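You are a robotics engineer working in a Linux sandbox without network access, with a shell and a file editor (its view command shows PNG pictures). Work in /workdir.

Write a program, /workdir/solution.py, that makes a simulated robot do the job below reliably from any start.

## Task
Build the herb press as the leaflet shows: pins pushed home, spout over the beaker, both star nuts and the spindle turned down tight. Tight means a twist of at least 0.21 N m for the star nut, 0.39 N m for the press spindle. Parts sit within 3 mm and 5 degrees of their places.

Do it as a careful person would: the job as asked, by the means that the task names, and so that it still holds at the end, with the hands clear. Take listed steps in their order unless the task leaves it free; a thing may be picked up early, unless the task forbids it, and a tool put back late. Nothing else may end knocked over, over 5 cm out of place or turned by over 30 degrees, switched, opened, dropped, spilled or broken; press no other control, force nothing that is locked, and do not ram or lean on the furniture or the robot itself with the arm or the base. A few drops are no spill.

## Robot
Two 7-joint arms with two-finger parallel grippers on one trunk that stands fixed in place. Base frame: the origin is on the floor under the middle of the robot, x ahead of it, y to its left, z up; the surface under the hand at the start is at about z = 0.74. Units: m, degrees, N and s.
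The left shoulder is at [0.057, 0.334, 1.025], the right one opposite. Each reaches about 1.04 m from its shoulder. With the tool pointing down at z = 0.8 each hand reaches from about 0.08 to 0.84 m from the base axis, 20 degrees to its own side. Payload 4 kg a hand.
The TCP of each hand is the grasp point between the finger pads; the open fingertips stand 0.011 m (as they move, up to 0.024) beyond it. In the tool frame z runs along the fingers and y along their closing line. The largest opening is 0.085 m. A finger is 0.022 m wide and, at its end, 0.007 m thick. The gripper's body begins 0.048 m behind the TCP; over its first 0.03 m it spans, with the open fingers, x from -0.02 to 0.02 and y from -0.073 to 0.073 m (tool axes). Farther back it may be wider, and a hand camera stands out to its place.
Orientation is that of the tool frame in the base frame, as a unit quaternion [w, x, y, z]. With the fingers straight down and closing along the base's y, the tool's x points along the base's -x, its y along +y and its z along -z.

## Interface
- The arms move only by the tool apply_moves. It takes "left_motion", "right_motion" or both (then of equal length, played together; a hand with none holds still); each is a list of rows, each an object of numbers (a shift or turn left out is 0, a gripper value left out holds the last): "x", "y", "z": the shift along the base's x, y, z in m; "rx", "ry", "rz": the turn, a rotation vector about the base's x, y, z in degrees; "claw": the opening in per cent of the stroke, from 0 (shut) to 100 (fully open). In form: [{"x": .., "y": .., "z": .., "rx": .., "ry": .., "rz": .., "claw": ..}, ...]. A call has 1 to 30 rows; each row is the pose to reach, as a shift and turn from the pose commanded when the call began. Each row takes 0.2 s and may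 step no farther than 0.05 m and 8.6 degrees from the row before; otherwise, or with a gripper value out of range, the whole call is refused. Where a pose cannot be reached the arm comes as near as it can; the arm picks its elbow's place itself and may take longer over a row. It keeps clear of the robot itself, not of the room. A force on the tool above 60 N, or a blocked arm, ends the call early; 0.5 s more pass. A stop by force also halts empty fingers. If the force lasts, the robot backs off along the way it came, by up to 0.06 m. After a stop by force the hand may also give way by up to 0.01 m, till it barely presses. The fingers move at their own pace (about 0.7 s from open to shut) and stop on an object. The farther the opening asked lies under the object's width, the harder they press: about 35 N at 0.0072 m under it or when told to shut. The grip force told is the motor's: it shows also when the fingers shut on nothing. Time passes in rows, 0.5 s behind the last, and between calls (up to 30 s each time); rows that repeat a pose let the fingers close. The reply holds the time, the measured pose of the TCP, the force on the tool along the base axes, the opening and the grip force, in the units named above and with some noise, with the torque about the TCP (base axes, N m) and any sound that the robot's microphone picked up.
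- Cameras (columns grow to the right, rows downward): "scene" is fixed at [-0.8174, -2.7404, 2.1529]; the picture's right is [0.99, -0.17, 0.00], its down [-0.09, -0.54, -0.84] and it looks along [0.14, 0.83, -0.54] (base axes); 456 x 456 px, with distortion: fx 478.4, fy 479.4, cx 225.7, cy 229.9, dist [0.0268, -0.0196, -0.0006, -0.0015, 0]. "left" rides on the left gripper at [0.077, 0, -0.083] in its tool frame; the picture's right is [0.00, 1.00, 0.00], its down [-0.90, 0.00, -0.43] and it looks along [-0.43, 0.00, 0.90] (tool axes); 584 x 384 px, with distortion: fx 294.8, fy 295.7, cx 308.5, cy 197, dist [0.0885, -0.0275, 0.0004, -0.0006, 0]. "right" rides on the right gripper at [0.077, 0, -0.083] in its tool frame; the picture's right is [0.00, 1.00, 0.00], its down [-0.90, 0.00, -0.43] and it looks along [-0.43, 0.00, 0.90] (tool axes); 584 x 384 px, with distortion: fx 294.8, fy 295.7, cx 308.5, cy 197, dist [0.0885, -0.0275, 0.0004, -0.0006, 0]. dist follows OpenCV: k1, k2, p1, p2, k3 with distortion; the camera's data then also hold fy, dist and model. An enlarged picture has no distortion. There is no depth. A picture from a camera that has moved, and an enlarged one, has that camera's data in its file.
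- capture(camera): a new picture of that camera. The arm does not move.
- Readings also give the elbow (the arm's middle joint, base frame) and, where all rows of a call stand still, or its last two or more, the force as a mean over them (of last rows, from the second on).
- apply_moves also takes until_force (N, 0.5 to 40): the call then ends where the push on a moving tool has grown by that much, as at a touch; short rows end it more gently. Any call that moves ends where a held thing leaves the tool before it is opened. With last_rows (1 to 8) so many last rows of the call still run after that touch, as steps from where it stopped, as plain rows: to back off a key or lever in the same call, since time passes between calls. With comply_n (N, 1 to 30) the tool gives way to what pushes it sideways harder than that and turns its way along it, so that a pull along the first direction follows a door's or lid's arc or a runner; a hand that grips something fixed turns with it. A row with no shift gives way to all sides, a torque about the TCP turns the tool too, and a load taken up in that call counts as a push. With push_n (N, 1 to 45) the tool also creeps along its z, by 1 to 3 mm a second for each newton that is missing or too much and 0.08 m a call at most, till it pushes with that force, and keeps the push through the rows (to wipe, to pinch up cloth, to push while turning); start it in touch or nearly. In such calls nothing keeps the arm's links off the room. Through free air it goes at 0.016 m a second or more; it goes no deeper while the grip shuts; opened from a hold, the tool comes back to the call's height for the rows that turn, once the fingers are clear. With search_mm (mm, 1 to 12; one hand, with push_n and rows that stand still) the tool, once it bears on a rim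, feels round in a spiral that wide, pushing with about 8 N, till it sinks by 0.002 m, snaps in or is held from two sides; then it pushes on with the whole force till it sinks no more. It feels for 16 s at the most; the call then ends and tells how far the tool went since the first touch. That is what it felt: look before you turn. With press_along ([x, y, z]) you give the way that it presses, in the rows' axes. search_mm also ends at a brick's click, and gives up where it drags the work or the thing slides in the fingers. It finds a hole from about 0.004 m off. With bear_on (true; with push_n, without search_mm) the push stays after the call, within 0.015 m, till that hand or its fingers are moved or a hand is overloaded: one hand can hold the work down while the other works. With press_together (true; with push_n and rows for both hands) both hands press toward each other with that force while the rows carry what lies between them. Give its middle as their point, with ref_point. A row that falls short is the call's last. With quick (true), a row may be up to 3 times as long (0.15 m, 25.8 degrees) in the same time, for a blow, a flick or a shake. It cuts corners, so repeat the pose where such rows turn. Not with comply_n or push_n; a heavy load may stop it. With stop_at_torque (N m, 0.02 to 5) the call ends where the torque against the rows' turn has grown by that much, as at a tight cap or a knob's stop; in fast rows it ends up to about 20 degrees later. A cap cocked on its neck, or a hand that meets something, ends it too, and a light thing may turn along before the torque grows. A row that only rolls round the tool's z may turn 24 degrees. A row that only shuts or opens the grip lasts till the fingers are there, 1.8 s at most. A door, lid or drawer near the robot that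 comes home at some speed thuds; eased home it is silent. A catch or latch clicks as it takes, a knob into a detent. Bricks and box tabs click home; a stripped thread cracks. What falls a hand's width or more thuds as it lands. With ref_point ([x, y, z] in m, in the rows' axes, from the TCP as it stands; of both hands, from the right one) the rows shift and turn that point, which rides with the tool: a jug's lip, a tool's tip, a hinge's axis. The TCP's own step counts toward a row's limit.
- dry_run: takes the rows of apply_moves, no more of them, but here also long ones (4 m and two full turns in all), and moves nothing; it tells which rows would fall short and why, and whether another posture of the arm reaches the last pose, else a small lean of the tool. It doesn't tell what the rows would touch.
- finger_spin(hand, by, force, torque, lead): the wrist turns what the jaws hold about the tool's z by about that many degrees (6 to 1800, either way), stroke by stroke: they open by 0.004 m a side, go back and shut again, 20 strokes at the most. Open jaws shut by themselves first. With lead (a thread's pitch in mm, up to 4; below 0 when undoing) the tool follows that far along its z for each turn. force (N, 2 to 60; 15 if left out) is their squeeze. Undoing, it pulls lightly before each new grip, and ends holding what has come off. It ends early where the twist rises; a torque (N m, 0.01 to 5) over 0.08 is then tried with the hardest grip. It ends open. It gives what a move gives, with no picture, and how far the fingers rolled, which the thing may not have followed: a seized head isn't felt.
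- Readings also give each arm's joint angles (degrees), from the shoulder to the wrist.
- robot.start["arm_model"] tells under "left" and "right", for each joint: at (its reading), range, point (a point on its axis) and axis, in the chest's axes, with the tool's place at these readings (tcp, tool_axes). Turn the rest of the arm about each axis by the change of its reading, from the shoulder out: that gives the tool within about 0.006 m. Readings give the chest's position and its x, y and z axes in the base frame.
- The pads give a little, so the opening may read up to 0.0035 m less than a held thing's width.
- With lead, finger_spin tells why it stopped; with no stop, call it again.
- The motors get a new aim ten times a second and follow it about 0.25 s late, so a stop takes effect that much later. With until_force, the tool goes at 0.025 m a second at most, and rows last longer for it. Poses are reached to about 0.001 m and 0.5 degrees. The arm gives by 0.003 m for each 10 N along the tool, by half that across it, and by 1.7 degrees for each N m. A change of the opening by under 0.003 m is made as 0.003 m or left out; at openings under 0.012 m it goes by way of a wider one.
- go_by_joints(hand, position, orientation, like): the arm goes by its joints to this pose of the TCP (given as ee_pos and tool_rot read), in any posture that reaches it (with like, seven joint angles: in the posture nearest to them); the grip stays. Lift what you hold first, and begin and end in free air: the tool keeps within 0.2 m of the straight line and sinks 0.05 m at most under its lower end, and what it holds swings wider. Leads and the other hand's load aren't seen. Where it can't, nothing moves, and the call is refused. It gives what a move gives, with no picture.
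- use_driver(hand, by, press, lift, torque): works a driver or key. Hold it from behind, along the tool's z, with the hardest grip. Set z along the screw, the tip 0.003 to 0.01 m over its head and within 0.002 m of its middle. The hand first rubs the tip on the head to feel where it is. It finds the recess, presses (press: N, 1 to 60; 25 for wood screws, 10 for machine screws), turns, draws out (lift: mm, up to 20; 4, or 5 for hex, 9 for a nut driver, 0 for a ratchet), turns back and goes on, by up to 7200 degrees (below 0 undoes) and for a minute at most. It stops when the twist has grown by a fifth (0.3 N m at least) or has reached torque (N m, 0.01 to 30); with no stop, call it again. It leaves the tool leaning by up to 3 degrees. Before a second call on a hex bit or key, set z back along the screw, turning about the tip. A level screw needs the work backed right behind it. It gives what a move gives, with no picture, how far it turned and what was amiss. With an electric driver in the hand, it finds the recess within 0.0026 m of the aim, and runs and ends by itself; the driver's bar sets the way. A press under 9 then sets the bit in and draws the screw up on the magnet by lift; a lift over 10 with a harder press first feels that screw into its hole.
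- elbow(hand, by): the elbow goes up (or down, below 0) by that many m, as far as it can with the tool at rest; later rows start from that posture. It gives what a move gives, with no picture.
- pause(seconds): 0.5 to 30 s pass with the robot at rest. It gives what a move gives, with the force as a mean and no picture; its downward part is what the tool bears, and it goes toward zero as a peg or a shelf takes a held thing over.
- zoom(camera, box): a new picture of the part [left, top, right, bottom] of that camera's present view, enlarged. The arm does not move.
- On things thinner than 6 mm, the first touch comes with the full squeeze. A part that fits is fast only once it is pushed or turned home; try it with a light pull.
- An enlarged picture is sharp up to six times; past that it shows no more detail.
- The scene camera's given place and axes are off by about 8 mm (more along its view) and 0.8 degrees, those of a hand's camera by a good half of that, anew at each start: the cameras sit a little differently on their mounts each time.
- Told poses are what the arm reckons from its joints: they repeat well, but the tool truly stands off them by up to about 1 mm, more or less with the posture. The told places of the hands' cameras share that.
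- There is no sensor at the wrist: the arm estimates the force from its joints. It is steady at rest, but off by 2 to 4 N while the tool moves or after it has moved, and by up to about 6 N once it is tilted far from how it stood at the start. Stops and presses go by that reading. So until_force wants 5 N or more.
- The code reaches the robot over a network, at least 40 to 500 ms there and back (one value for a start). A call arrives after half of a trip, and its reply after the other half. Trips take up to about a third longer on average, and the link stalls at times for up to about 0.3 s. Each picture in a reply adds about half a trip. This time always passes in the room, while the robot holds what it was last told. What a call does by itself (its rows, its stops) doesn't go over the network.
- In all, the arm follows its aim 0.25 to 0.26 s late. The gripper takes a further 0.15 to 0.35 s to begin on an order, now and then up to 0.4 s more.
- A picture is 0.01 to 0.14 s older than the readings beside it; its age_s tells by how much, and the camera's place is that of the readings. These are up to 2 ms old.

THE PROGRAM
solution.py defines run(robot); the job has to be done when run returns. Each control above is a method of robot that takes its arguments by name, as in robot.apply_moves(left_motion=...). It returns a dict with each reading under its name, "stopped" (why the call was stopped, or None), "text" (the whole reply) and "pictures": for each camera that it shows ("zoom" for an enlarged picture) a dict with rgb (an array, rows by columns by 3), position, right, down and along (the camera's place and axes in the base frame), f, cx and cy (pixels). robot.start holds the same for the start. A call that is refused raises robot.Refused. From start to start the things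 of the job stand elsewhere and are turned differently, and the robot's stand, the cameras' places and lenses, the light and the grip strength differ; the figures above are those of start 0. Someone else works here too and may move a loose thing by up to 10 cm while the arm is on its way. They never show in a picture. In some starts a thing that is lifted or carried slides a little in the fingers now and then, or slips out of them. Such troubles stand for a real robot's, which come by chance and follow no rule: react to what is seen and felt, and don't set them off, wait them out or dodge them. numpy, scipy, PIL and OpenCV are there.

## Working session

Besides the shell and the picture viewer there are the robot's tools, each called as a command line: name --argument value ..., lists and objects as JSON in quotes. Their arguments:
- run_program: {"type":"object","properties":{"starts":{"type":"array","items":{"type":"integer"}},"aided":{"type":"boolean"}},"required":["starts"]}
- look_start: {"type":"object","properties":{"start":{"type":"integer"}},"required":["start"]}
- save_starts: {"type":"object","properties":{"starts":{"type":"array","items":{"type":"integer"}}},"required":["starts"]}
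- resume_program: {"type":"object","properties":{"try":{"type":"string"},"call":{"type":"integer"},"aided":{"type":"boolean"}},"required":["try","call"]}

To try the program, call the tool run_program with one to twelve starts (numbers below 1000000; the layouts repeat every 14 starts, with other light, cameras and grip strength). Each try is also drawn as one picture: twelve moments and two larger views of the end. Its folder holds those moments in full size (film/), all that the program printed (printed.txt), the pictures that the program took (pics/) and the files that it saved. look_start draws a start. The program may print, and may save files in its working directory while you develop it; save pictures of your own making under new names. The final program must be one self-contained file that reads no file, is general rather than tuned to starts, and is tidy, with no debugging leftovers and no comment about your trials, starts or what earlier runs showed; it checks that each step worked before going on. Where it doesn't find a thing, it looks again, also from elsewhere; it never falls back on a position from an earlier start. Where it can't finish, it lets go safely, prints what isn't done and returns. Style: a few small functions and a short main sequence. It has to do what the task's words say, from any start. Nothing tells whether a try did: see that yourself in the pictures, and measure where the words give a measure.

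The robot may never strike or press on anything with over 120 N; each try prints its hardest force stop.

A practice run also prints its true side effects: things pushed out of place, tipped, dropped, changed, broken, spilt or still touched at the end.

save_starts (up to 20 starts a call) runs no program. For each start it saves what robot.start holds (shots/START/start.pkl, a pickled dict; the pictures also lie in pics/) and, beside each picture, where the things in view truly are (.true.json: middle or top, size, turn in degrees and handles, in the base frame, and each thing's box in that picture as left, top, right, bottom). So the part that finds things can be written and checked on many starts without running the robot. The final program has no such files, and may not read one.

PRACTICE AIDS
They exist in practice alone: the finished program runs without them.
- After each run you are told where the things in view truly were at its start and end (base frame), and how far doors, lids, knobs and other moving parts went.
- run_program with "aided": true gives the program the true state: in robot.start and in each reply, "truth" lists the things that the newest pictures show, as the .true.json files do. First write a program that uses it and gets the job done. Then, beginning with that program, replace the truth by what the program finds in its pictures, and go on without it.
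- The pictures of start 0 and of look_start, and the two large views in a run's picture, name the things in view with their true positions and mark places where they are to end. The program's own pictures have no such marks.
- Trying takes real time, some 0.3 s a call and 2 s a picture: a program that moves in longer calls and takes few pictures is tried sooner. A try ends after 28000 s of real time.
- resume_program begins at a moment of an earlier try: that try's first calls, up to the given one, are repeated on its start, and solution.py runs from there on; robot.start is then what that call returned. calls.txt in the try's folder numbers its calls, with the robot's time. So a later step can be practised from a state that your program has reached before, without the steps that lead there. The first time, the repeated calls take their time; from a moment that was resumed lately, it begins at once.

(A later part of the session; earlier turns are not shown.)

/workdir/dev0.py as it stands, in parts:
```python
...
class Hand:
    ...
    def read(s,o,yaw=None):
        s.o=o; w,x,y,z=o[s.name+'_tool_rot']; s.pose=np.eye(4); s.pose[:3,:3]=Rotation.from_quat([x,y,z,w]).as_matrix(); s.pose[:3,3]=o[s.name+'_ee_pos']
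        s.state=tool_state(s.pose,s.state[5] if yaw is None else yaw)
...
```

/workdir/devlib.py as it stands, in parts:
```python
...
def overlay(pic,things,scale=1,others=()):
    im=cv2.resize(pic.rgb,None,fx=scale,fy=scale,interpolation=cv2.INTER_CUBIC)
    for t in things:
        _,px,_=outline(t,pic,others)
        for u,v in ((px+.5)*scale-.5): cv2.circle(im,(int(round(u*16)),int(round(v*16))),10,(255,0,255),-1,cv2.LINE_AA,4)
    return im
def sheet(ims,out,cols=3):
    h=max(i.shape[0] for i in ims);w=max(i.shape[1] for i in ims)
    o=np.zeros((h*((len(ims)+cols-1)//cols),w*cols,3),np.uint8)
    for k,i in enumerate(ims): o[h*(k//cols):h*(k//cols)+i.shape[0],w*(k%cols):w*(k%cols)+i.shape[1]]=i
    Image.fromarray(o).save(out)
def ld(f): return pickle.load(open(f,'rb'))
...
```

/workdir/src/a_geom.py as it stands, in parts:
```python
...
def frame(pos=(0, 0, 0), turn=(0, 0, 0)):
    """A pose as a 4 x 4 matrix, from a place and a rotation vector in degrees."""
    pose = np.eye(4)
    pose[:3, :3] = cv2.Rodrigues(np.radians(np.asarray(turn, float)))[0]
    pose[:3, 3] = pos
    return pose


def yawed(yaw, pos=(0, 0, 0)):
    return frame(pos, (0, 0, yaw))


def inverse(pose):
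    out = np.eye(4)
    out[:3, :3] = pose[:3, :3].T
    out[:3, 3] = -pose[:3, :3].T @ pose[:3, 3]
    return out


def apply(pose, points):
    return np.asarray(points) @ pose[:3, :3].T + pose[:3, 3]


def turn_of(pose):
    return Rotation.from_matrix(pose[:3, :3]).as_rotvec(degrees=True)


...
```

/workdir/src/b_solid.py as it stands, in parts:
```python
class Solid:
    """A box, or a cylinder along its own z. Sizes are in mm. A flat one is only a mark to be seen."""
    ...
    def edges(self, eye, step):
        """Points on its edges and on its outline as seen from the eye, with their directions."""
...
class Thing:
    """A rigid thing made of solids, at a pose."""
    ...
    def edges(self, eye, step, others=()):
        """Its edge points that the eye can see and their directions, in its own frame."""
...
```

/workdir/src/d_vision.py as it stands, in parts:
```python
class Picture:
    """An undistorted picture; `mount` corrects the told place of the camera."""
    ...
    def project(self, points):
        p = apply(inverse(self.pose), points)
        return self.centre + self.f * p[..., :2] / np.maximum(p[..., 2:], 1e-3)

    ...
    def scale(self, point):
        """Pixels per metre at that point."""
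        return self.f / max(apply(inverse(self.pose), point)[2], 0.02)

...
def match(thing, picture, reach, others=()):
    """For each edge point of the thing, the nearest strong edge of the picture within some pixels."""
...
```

View /workdir/v/a.png

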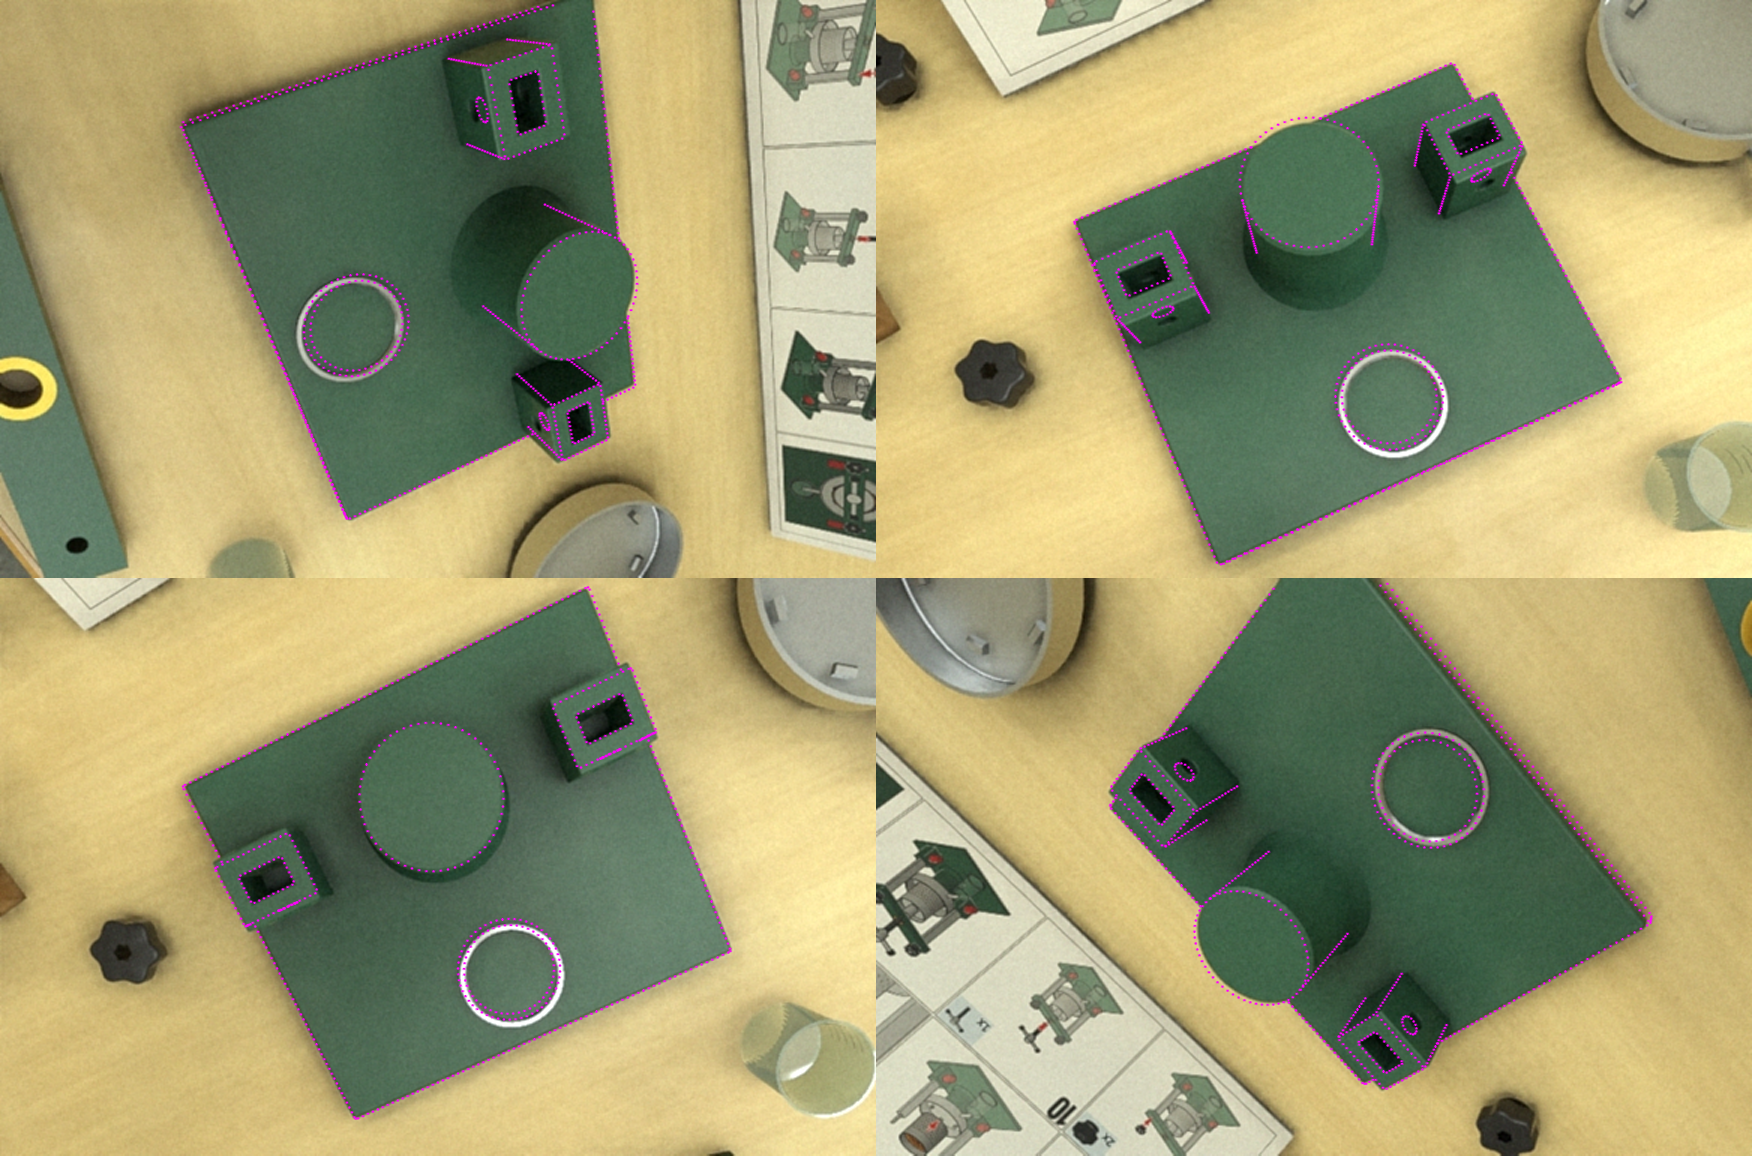

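```bash
cd /workdir; cat >> devlib.py <<'EOF'
def bundle(model,d,free,groups,mounts,fitmount=True,reaches=(3,2,1.5,1,.7),pose_free=(0,1,5),picsig=(.0005,.1),verbose=True):
    """groups: list of (pose, [pics]); pics have .key into mounts. Fits dims, poses, mounts and a small pose error per picture."""
    keys=sorted(mounts) if fitmount else []
    allp=[p for _,ps in groups for p in ps]
    x=np.r_[[d[k] for k in free],np.zeros(6*len(keys)+6*len(groups)+6*len(allp))]
    def unpack(x):
        dd=dict(d);dd.update(zip(free,x));i=len(free);M=dict(mounts)
        for k in keys: M[k]=mounts[k]@frame(x[i:i+3]/1000,x[i+3:i+6]);i+=6
        Ps=[];pr=[]
        for P,_ in groups:
            Ps.append(frame(P[:3,3]+x[i:i+3]/1000,x[i+3:i+6])@frame(turn=turn_of(P)));pr+=[x[i+j]*(.02 if j in pose_free else 100) for j in range(6)];i+=6
        for p in allp:
            p.mount=M[p.key]@frame(x[i:i+3]/1000,x[i+3:i+6]);pr+=list(x[i:i+3]/1000/picsig[0]*3)+list(x[i+3:i+6]/picsig[1]*3);i+=6
        return dd,M,Ps,np.array(pr)
    for reach in reaches:
        dd,M,Ps,_=unpack(x);S=model(dd);rec=[]
        for g,(P,(_,ps)) in enumerate(zip(Ps,groups)):
            t=Thing('x',S,P)
            for p in ps:
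                r=max(1.5,reach/1000*p.scale(P[:3,3]))
                pts,px,n,w,sh=match(t,p,r)
                eye=apply(inverse(P),p.eye);step=max(4/p.scale(P[:3,3]),.001)
                E=[s.edges(eye,step)[0] for s in S]
                dist=np.array([np.linalg.norm(pts[:,None]-e[None],axis=2).min(1) if len(e) else np.full(len(pts),9.) for e in E]);idx=dist.argmin(0)
                nc=np.array([apply(S[i].back,q)/np.maximum(S[i].half,1e-9) for i,q in zip(idx,pts)])
                rec.append((g,p,idx,nc,px,n,np.sqrt(w/(1+(sh/r)**2)**2)))
        def res(x):
            dd,M,Ps,pr=unpack(x);S=model(dd);out=[pr,(x[:len(free)]-[d[k] for k in free])*.1]
            H=np.array([s.half for s in S]);T=np.array([s.pose for s in S])
            for g,p,idx,nc,px,n,w in rec:
                q=np.einsum('nij,nj->ni',T[idx,:3,:3],nc*H[idx])+T[idx,:3,3]
                out.append(((px-p.project(apply(Ps[g],q)))*n).sum(1)*w)
            return np.concatenate(out)
        sol=least_squares(res,x,max_nfev=6,x_scale=1.);x=sol.x
    dd,M,Ps,_=unpack(x)
    if verbose:
        print({k:round(float(dd[k]),2) for k in free},'rms',round(float(np.sqrt(np.mean(sol.fun**2))),3))
        for P in Ps: print('  pose',P[:3,3],turn_of(P).round(2))
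        for k in keys: print('  mount',k,(M[k][:3,3]*1000).round(2),turn_of(M[k]).round(2))
    return dd,M,Ps
def pic(f,key,mounts):
    p=Picture(ld(f),mounts.get(key,np.eye(4)));p.key=key;return p
EOF
cat > /tmp/m1.py <<'EOF'
exec(open('/workdir/devlib.py').read())
def base(d):
    S=[Solid((d['L'],d['W'],d['t']),(d['cx'],0,d['t']/2)),Solid((d['pd'],d['ph']-d['t']),(0,0,(d['ph']+d['t'])/2)),Solid((d['ro'],0),(d['rx'],0,d['rz'])),Solid((d['ri'],0),(d['rx'],0,d['rz']))]
    for s in (-1,1):
        S+=[Solid((d['sx'],d['sy'],d['sh']-d['t']),(0,s*d['y'],(d['sh']+d['t'])/2)),Solid((d['hx'],d['hy'],0),(0,s*d['y'],d['sh'])),Solid((d['hd'],0),(-d['sx']/2,s*d['y'],d['hz']),(0,90,0))]
    return S
d=dict(L=185,W=210,t=8,cx=-34.5,pd=58,ph=68,ro=51,ri=45,rx=-90,rz=10,sx=30,sy=36,sh=48,y=80,hx=13,hy=21,hd=10,hz=32)
mounts={}
groups=[]
for s,c in ((0,(.6,.1,.74)),(3,(.7,-.05,.74))):
    ps=[]
    for h in ('left','right'):
        k=f'{s}{h}';mounts[k]=np.eye(4)
        ps+=[pic(f'runs/007_start{s}/cal_{h}{i}.pkl',k,mounts) for i in range(4)]
    groups.append((yawed(0,c),ps))
d,mounts,Ps=bundle(base,d,[],groups,mounts,reaches=(8,6,4,3,2))
groups=[(P,g[1]) for P,g in zip(Ps,groups)]
groups[0][1].extend(pic(f'runs/005_start0/{n}.pkl','0right',mounts) for n in ('base_top','sockR_top','sockR_front','base_front'))
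d,mounts,Ps=bundle(base,d,list(d),groups,mounts,reaches=(2,2,1.5,1,.7))
for p in groups[0][1]+groups[1][1]: e=inverse(mounts[p.key])@p.mount; print(p.key,(e[:3,3]*1000).round(2),turn_of(e).round(2))
pickle.dump(mounts,open('mounts.pkl','wb'))
t=Thing('b',base(d),Ps[0])
sheet([overlay(p,[t],1.5) for p in groups[0][1][-4:]],'v/a.png',2)
EOF
time python3 /tmp/m1.py
```

```text
{} rms 0.818
  pose [0.5986 0.1006 0.74  ] [ 0.02 -0.04 -0.22]
  pose [ 0.6983 -0.0501  0.74  ] [ 0.   -0.05 -0.31]
  mount 0left [-0.54  2.58 -2.03] [ 1.1  -0.33  0.2 ]
  mount 0right [ 1.15 -3.52  1.42] [-0.6   0.11 -0.46]
  mount 3left [-1.84 -5.66 -1.5 ] [-0.33  1.1   0.6 ]
  mount 3right [ 3.19 -6.36 -3.49] [-1.02 -0.25  0.77]
{'L': 186.69, 'W': 212.01, 't': 5.79, 'cx': -32.83, 'pd': 60.3, 'ph': 64.06, 'ro': 51.8, 'ri': 46.48, 'rx': -90.96, 'rz': 9.48, 'sx': 33.64, 'sy': 36.12, 'sh': 46.29, 'y': 80.88, 'hx': 13.02, 'hy': 21.16, 'hd': 8.93, 'hz': 30.9} rms 0.452
  pose [0.5987 0.1012 0.74  ] [ 0.03 -0.05  0.03]
  pose [ 0.6988 -0.0501  0.74  ] [-0.   -0.06  0.1 ]
  mount 0left [-2.8  -1.93 -4.  ] [ 0.52 -0.03  0.07]
  mount 0right [0.71 0.67 1.1 ] [ 0.17  0.2  -0.75]
  mount 3left [ 5.33 -1.95 -2.71] [0.34 0.17 0.07]
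  mount 3right [ 3.74 -3.14 -3.99] [-0.42 -0.23  0.34]
0left [-0.09 -0.08  0.3 ] [ 0.05 -0.03 -0.03]
0left [-0.34  0.22 -0.28] [-0.07 -0.08  0.01]
0left [-0.14 -0.11  0.01] [ 0.02 -0.03 -0.01]
0left [ 0.58 -0.03 -0.03] [-0.    0.14  0.03]
0right [ 0.12 -0.18 -0.08] [ 0.04  0.05 -0.  ]
0right [0.03 0.37 0.13] [-0.12  0.04  0.01]
0right [ 0.1  -0.18 -0.11] [0.04 0.06 0.03]
0right [-0.02  0.19 -0.15] [-0.05 -0.01 -0.01]
0right [0.08 0.45 0.81] [-0.13 -0.05  0.02]
0right [-0.56  0.67  0.26] [-0.12 -0.2   0.03]
0right [ 0.05 -0.91 -0.18] [ 0.2  -0.01 -0.1 ]
0right [ 0.2  -0.4  -0.68] [0.15 0.13 0.03]
3left [ 0.04 -0.35  0.44] [ 0.09 -0.01 -0.02]
3left [-0.36  0.33 -0.37] [-0.09 -0.08 -0.01]
3left [-0.33 -0.09 -0.29] [ 0.01 -0.08 -0.02]
3left [0.65 0.11 0.23] [-0.01  0.17  0.05]
3right [ 0.05 -0.48 -0.31] [0.12 0.01 0.  ]
3right [0.21 0.37 0.17] [-0.1   0.05  0.01]
3right [ 0.07 -0.05  0.2 ] [0.02 0.03 0.  ]
3right [-0.33  0.16 -0.07] [-0.03 -0.1  -0.01]
real	0m32.739s
user	0m41.245s
sys	0m0.642s
```

View /workdir/v/a.png

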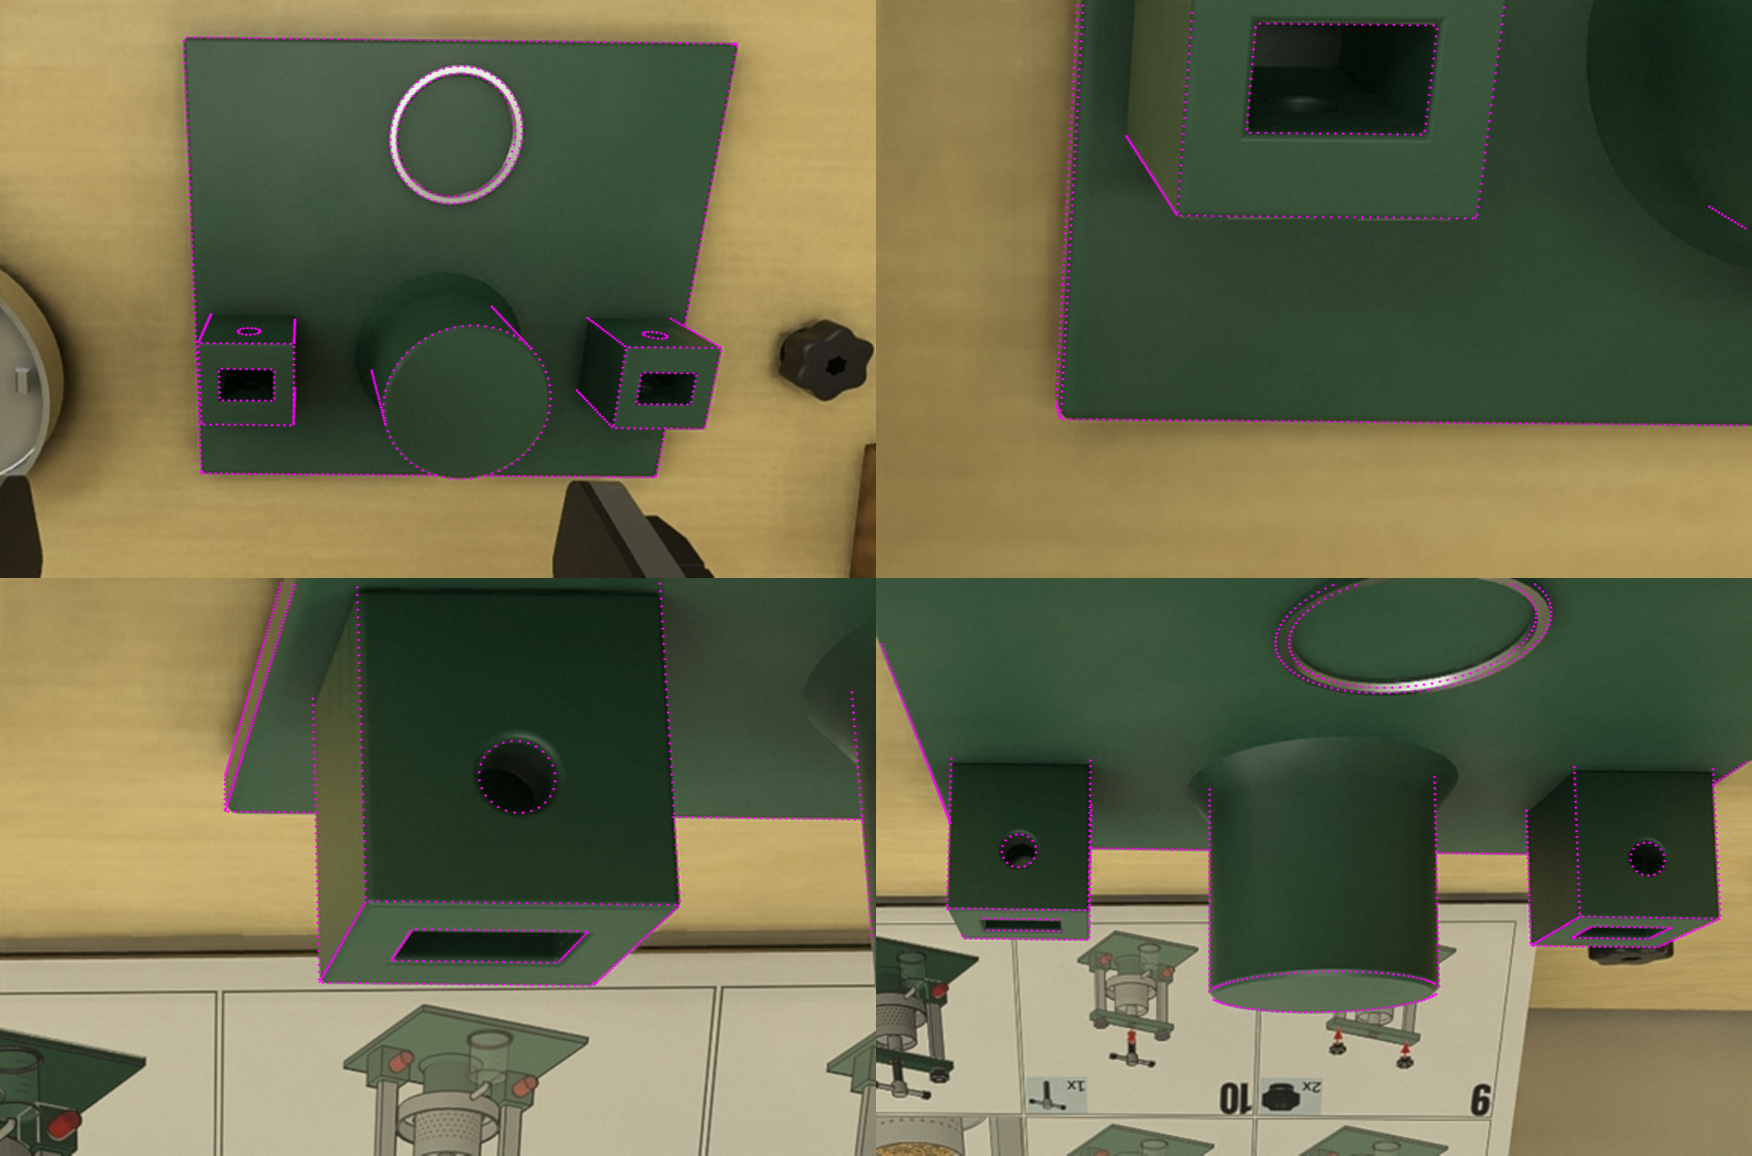

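```bash
cd /workdir; python3 - <<'EOF'
s=open('/tmp/m1.py').read()
s=s.replace("Solid((d['L'],d['W'],d['t']),(d['cx'],0,d['t']/2))","Solid((d['L'],d['W'],d['t']-d['b']),(d['cx'],0,(d['t']+d['b'])/2))")
s=s.replace("d=dict(L=185,W=210,t=8,cx=-34.5,pd=58,ph=68,ro=51,ri=45,rx=-90,rz=10,sx=30,sy=36,sh=48,y=80,hx=13,hy=21,hd=10,hz=32)","d=dict(L=185,W=210,t=10,b=3,cx=-32.5,pd=60,ph=68,ro=51.3,ri=46,rx=-90,rz=13.5,sx=33.3,sy=35.8,sh=50,y=80,hx=13,hy=21,hd=9,hz=35)")
s=s.replace("bundle(base,d,list(d),","bundle(base,d,[k for k in d if k not in ('y','ph')],")
s=s.replace("for p in groups[0][1]+groups[1][1]: e=","for p in []: e=")
open('/tmp/m1.py','w').write(s)
EOF
python3 /tmp/m1.py
cat > /tmp/m2.py <<'EOF'
exec(open('/workdir/devlib.py').read())
M=ld('mounts.pkl')
def P(n,h='right'): return pic(f'runs/005_start0/{n}.pkl','0'+h,M)
def go(name,model,d,fixed,pose,pics,pf=(0,1,5),reaches=(3,2,1.5,1,.7,.5)):
    print(name)
    d,_,Ps=bundle(model,d,[],[(pose,pics)],M,False,reaches=(4,3,2),pose_free=pf,verbose=False)
    d,_,Ps=bundle(model,d,[k for k in d if k not in fixed],[(Ps[0],pics)],M,False,reaches=reaches,pose_free=pf)
    t=Thing(name,model(d),Ps[0]); return [overlay(p,[t]) for p in pics]
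ims=[]
def pan(d): return [Solid((d['o'],d['h']-d['b']),(0,0,(d['h']+d['b'])/2),bore=d['i']),Solid((d['i']-1,0),(0,0,d['f'])),Solid((d['sd'],d['sl']),(-58-d['sl']/2,0,d['sz']),(0,90+d['sa'],0),rims=False)]
ims+=go('pan',pan,dict(o=116,i=111,h=33,b=5,f=10,sd=7,sl=30,sz=14,sa=0),['i','sl'],yawed(-5,(.607,-.121,.74)),[P('pan_top'),P('pan_side')])
def basket(d): return [Solid((d['o'],d['h']),(0,0,d['h']/2),bore=73),Solid((72,0),(0,0,d['f']))]
ims+=go('basket',basket,dict(o=76,h=70,f=55),[],yawed(0,(.611,-.25,.74)),[P('basket_top'),P('basket_side')],(0,1))
def plate(d): return [Solid((d['o'],d['t']),(0,0,d['t']/2)),Solid((d['k'],d['h']-d['t']),(0,0,(d['h']+d['t'])/2))]
ims+=go('plate',plate,dict(o=69,t=6,k=24,h=32),[],yawed(0,(.438,-.144,.74)),[P('plate_top'),P('plate_side')],(0,1))
def beaker(d): return [Solid((d['o'],d['h']-2),(0,0,d['h']/2-1),bore=37),Solid((d['r'],0),(0,0,d['h']))]
ims+=go('beaker',beaker,dict(o=40,r=43,h=50.5),[],yawed(0,(.415,-.012,.74)),[P('beaker_top'),P('beaker_side')],(0,1))
def pin(d): return [Solid((d['hd'],d['hl']),(-d['hl']/2,s*28,d['z']),(0,90,0)) for s in (-1,1)]+[Solid((d['sd'],d['sl']),(d['sl']/2,s*28,d['z']),(0,90,0)) for s in (-1,1)]+[Solid((d['L'],d['W'],d['t']),(d['cx'],0,d['t']/2)),Solid((d['bl'],d['W'],d['bh']-d['t']),(d['cx']+d['L']/2-d['bl']/2,0,(d['bh']+d['t'])/2))]
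ims+=go('pin',pin,dict(hd=18,hl=27,sd=8,sl=40,z=17,L=71,W=100,t=8,cx=0,bl=20,bh=19),[],yawed(-19,(.464,-.305,.74)),[P('pins_top'),P('pins_side')])
def nut(d): return [Solid((d['o'],d['h']-d['b']),(0,0,(d['h']+d['b'])/2),lobes=d['l'] if 0 else 1.5),Solid((d['n'],d['b']),(0,0,d['b']/2)),Solid((8,0),(0,0,d['h']),lobes=.4)]
ims+=go('nut',nut,dict(o=32.5,h=20,b=8,n=20),[],yawed(0,(.599,.266,.74)),[P('nut_top','left'),P('nut_side','left')])
sheet(ims,'v/a.png')
ims=[]
def bar(d): return [Solid((d['W'],d['L'],d['h']),(0,0,d['h']/2)),Solid((d['bo'],0),(0,0,d['h'])),Solid((d['bi'],0),(0,0,d['h']))]+[Solid((d['hd'],0),(0,s*d['y'],d['h'])) for s in (-1,1)]
ims+=go('bar',bar,dict(W=34,L=200,h=16,bo=27,bi=17,hd=9,y=80),['h'],yawed(-12,(.374,.134,.74)),[P('bar_top','left')])
def sp(d): return [Solid((d['hub'],d['hl']),(0,0,d['hz'])),Solid((d['sd'],d['sl']),(0,0,d['hz']-d['hl']/2-d['sl']/2)),Solid((d['bd'],84),(0,0,0),(90,0,0),rims=False)]+[Solid((d['kd'],d['kl']),(0,s*d['ky'],0),(90,0,0)) for s in (-1,1)]
ims+=go('spindle',sp,dict(hub=26,hl=24,hz=0,sd=16,sl=64,bd=8,kd=16,kl=16,ky=50),[],yawed(-18,(.472,.429,.753))@frame(turn=(0,-85,0)),[P('spindle_top','left'),P('spindle_side','left')],(0,1,2,3,4,5))
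def up(d): return [x for y in (30,85) for x in (Solid((d['a'],d['b'],d['sh']-40),(0,y,(d['sh']+40)/2)),Solid((d['sd'],d['top']-d['sh']),(0,y,(d['top']+d['sh'])/2)))]+[Solid((80,230,40),(0,0,20)),Solid((d['hd'],0),(0,d['hy'],40))]
ims+=go('up',up,dict(a=12,b=20,sh=158,sd=8,top=188,hd=18,hy=-70),[],yawed(9,(.666,.425,.74)),[P(n,'left') for n in ('upr_side','upr_stud','upr_top')])
sheet(ims,'v/b.png')
EOF
python3 /tmp/m2.py
```

```text
{} rms 0.601
  pose [0.5975 0.1008 0.74  ] [ 0.01 -0.    0.29]
  pose [ 0.6978 -0.0499  0.74  ] [ 0.   -0.01  0.08]
  mount 0left [-0.76  2.7  -3.01] [ 1.05 -0.19 -0.21]
  mount 0right [-0.14  0.83  0.38] [ 0.03  0.41 -0.95]
  mount 3left [ 3.4  -2.12 -3.28] [0.19 0.35 0.05]
  mount 3right [ 3.39 -2.36 -4.3 ] [-0.4  -0.21  0.37]
{'L': 184.92, 'W': 209.84, 't': 10.22, 'b': 10.21, 'cx': -32.61, 'pd': 59.75, 'ro': 51.26, 'ri': 46.26, 'rx': -90.04, 'rz': 14.38, 'sx': 33.32, 'sy': 35.69, 'sh': 50.37, 'hx': 12.86, 'hy': 20.92, 'hd': 8.82, 'hz': 35.05} rms 0.342
  pose [0.5969 0.1003 0.74  ] [ 0.03 -0.02  0.14]
  pose [ 0.6967 -0.0504  0.74  ] [ 0.   -0.03  0.13]
  mount 0left [-2.81 -2.68 -5.06] [0.31 0.06 0.  ]
  mount 0right [0.59 1.63 0.62] [ 0.08  0.26 -0.82]
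  mount 3left [ 5.37 -2.08 -3.95] [0.2  0.21 0.04]
  mount 3right [ 3.84 -1.61 -4.18] [-0.38 -0.26  0.3 ]
pan
{'o': 118.72, 'h': 34.09, 'b': 5.27, 'f': 13.74, 'sd': 7.74, 'sz': 14.88, 'sa': -2.7} rms 0.529
  pose [ 0.6069 -0.12    0.74  ] [-0.05 -0.03 -4.43]
basket
{'o': 75.23, 'h': 69.58, 'f': 54.33} rms 0.586
  pose [ 0.6114 -0.2496  0.74  ] [0.01 0.03 0.  ]
plate
{'o': 68.61, 't': 4.3, 'k': 23.98, 'h': 30.44} rms 0.721
  pose [ 0.4371 -0.1429  0.74  ] [-0.   -0.01  0.  ]
beaker
{'o': 42.43, 'r': 42.99, 'h': 39.7} rms 0.689
  pose [ 0.4134 -0.0164  0.7401] [0.03 0.   0.  ]
pin
{'hd': 18.07, 'hl': 26.63, 'sd': 7.71, 'sl': 38.61, 'z': 15.97, 'L': 71.13, 'W': 100.14, 't': 7.54, 'cx': 0.41, 'bl': 19.82, 'bh': 17.8} rms 0.673
  pose [ 0.4631 -0.3036  0.74  ] [ -0.07   0.02 -18.68]
nut
{'o': 33.71, 'h': 19.41, 'b': 7.99, 'n': 21.82} rms 0.679
  pose [0.5999 0.2667 0.74  ] [-0.01 -0.01  0.44]
bar
{'W': 33.8, 'L': 200.51, 'bo': 27.45, 'bi': 17.32, 'hd': 9.31, 'y': 80.23} rms 0.473
  pose [0.375  0.1351 0.74  ] [  0.    -0.01 -11.5 ]
spindle
{'hub': 24.0, 'hl': 22.49, 'hz': -0.95, 'sd': 15.69, 'sl': 63.39, 'bd': 8.89, 'kd': 15.51, 'kl': 16.03, 'ky': 50.35} rms 0.581
  pose [0.4715 0.4313 0.7528] [-13.06 -85.56 -14.91]
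up
{'a': 10.79, 'b': 19.9, 'sh': 161.96, 'sd': 7.85, 'top': 187.95, 'hd': 17.65, 'hy': -75.41} rms 0.4
  pose [0.6662 0.425  0.74  ] [-0.    0.02  8.96]
```

View /workdir/v/a.png

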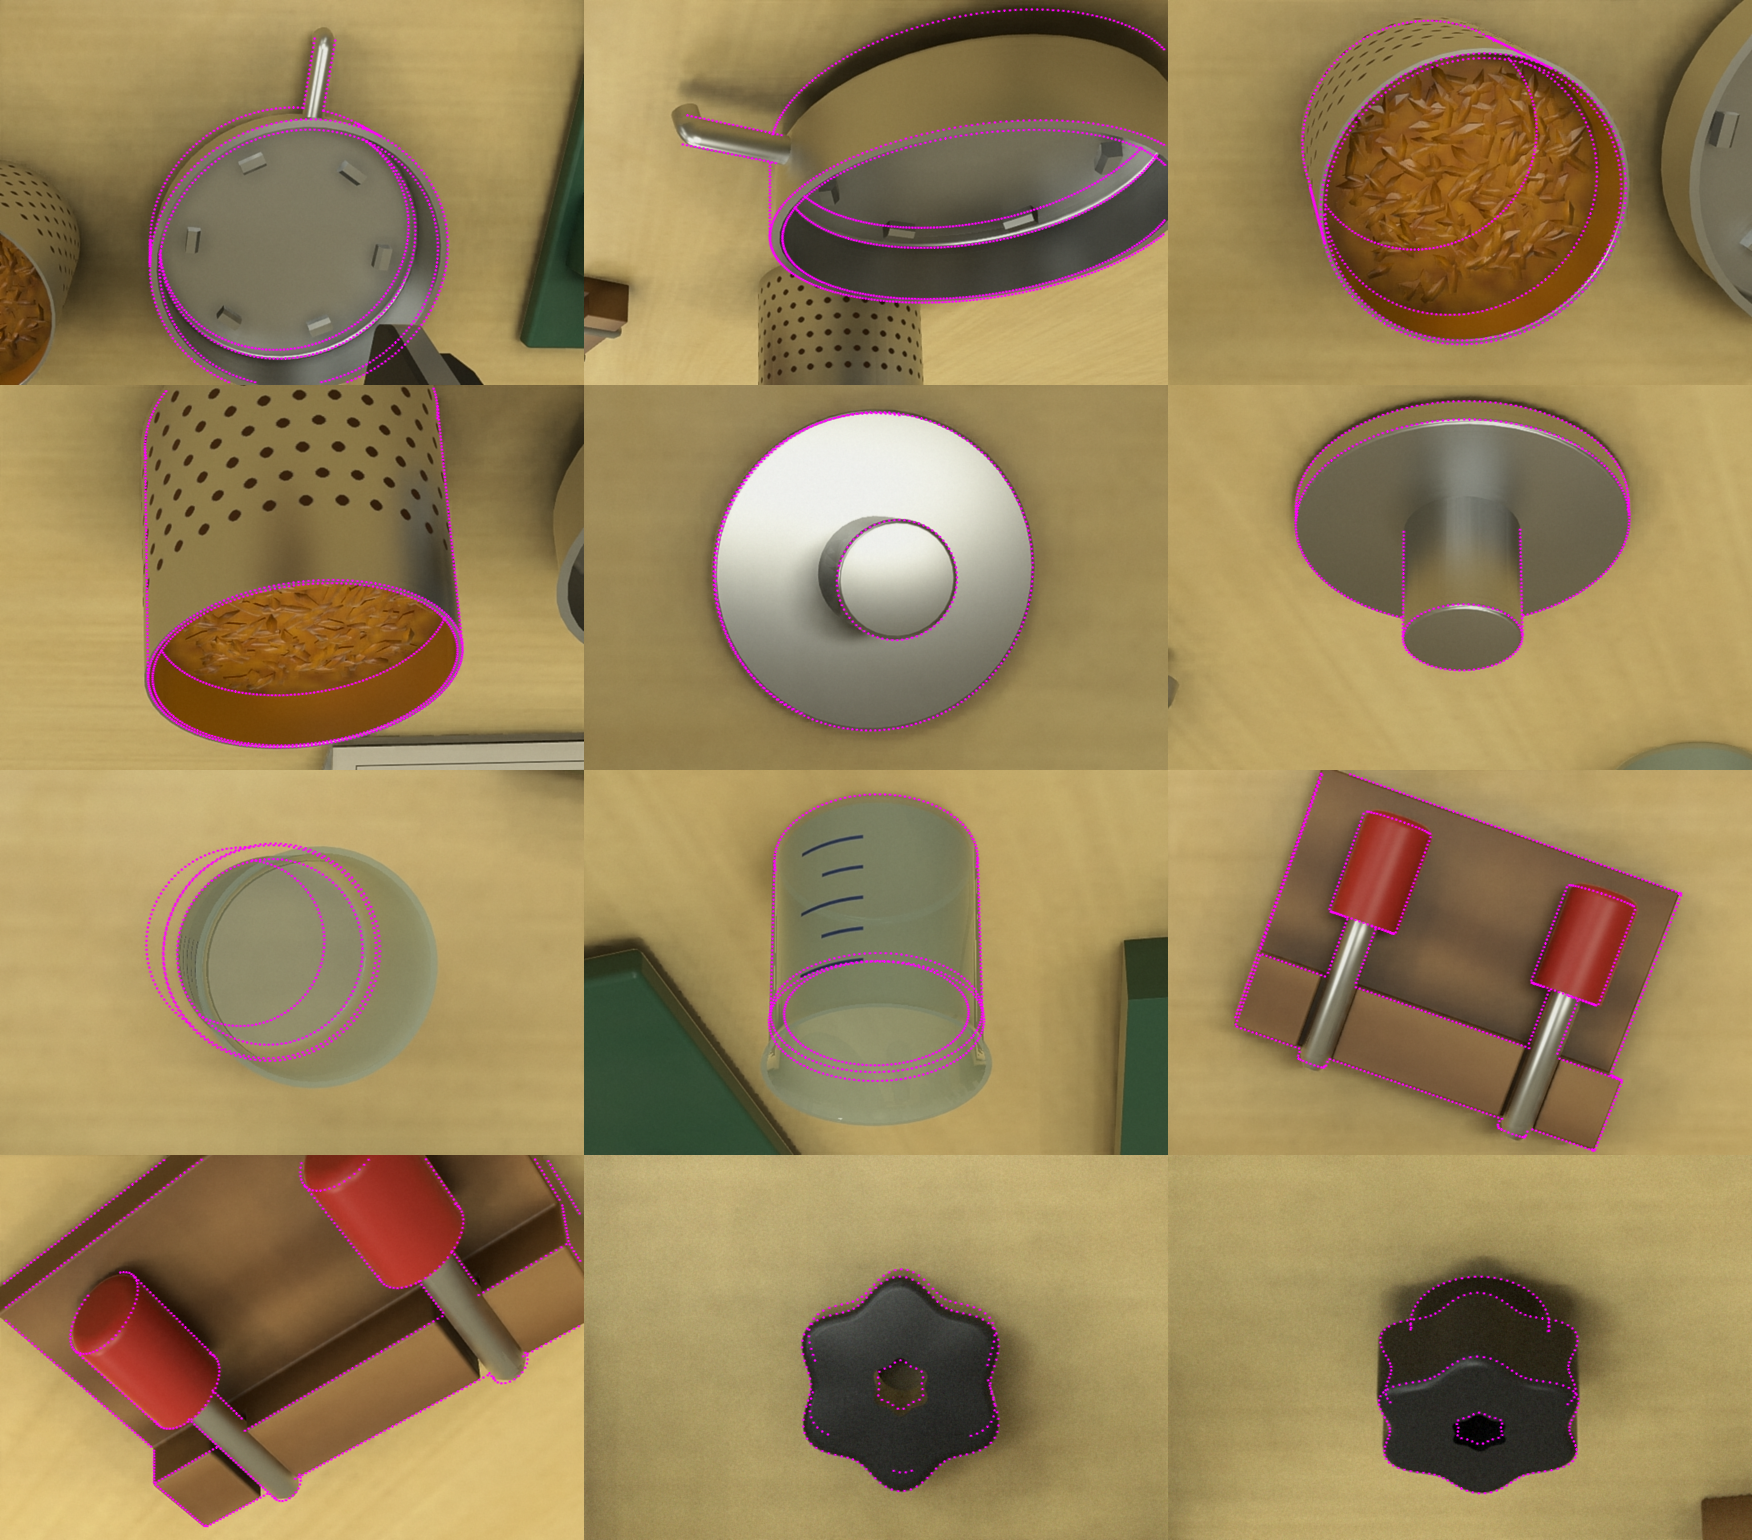

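View /workdir/v/b.png

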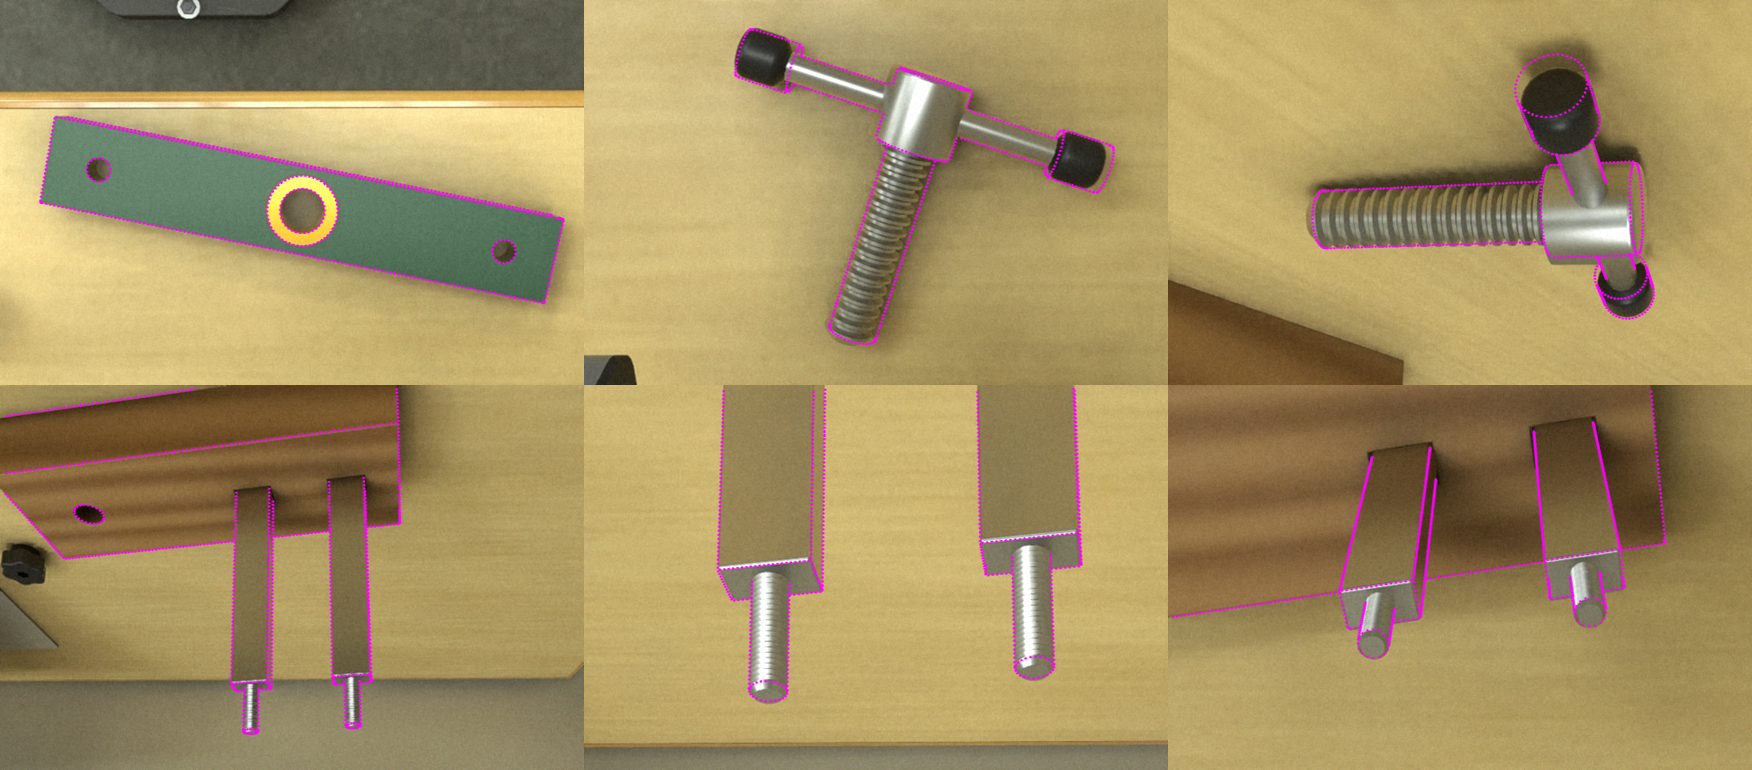

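```bash
cd /workdir
python3 - <<'EOF'
exec(open('/workdir/devlib.py').read())
for s in (0,3):
  for h in ('left','right'):
    E=[]
    for f in sorted(glob.glob(f'runs/007_start{s}/[cs]*_{h}?.pkl')):
        d=ld(f);p=Picture(d,np.eye(4));e=inverse(d['tool'])@p.told;E.append(np.r_[e[:3,3]*1000,turn_of(e)])
    d=ld(f'shots/{s}/start.pkl');p=Picture(d['pictures'][h],np.eye(4));w,x,y,z=d[h+'_tool_rot'];T=np.eye(4);T[:3,:3]=Rotation.from_quat([x,y,z,w]).as_matrix();T[:3,3]=d[h+'_ee_pos'];e=inverse(T)@p.told
    print(s,h,np.mean(E,0).round(2),np.std(E,0).round(2),np.r_[e[:3,3]*1000,turn_of(e)].round(2))
s=open('/tmp/m2.py').read().split("def pan")[0]
exec(s)
def pan(d): return [Solid((d['o'],d['h']-d['b']),(0,0,(d['h']+d['b'])/2)),Solid((d['i'],0),(0,0,d['h'])),Solid((d['sd'],d['sl']),(-58-d['sl']/2,0,d['sz']),(0,90+d['sa'],0),rims=False)]
ims+=go('pan',pan,dict(o=116,i=111,h=33,b=11,sd=8,sl=30,sz=15,sa=-5),['sl'],yawed(-5,(.607,-.120,.74)),[P('pan_top'),P('pan_side')],reaches=(1.5,1,.7,.5))
def beaker(d): return [Solid((d['o'],49),(0,0,25),rims=False),Solid((d['r'],0),(0,0,d['h'])),Solid((d['b'],0),(0,0,0))]
ims+=go('beaker',beaker,dict(o=40,r=43,h=50.5,b=39),['h'],yawed(0,(.415,-.0115,.74)),[P('beaker_top'),P('beaker_side')],(0,1),reaches=(1.5,1,.7,.5))
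def sp(d): return [Solid((d['hub'],d['hl']),(0,0,d['hz'])),Solid((d['sd'],d['sl']),(0,0,d['hz']-d['hl']/2-d['sl']/2)),Solid((d['bd'],84),(0,0,0),(90,0,0),rims=False)]+[Solid((d['kd'],d['kl']),(0,s*d['ky'],0),(90,0,0)) for s in (-1,1)]
ims+=go('spindle',sp,dict(hub=26,hl=24,hz=0,sd=16,sl=64,bd=8,kd=16,kl=14,ky=50),[],yawed(-18,(.4715,.4305,.753))@frame(turn=(0,-85,0)),[P('spindle_top','left'),P('spindle_side','left')],(0,1,2,3,4,5),reaches=(1.5,1,.7,.5))
sheet(ims,'v/a.png')
EOF
```

```text
0 left [ 77.26  -0.25 -82.91 -19.96 -20.05  88.51] [0.52 0.61 0.31 0.12 0.14 0.09] [ 76.1    0.2  -83.1  -20.01 -19.9   88.47]
0 right [ 76.64   0.11 -83.17 -19.94 -20.09  88.45] [0.2  0.33 0.21 0.08 0.11 0.08] [ 77.2   -0.2  -83.2  -19.97 -19.83  88.45]
3 left [ 76.94   0.85 -83.01 -20.03 -19.98  88.25] [0.67 0.85 0.36 0.05 0.04 0.07] [ 76.8   -1.5  -83.1  -19.92 -20.    88.24]
3 right [ 76.83  -0.32 -83.2  -20.01 -20.01  88.31] [0.32 0.35 0.15 0.04 0.06 0.04] [ 77.     0.5  -83.1  -19.96 -20.    88.3 ]
pan
{'o': 116.85, 'i': 111.86, 'h': 33.29, 'b': 11.18, 'sd': 7.69, 'sz': 15.04, 'sa': -2.18} rms 0.507
  pose [ 0.6063 -0.1185  0.74  ] [-0.03 -0.01 -5.28]
beaker
{'o': 42.3, 'r': 43.29, 'b': 39.0} rms 0.538
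  pose [ 0.4133 -0.0165  0.74  ] [ 0.  0. -0.]
spindle
{'hub': 25.53, 'hl': 23.24, 'hz': -0.38, 'sd': 16.61, 'sl': 63.88, 'bd': 8.81, 'kd': 15.57, 'kl': 12.56, 'ky': 49.77} rms 0.561
  pose [0.4716 0.4318 0.7531] [-12.82 -84.39 -15.03]
```

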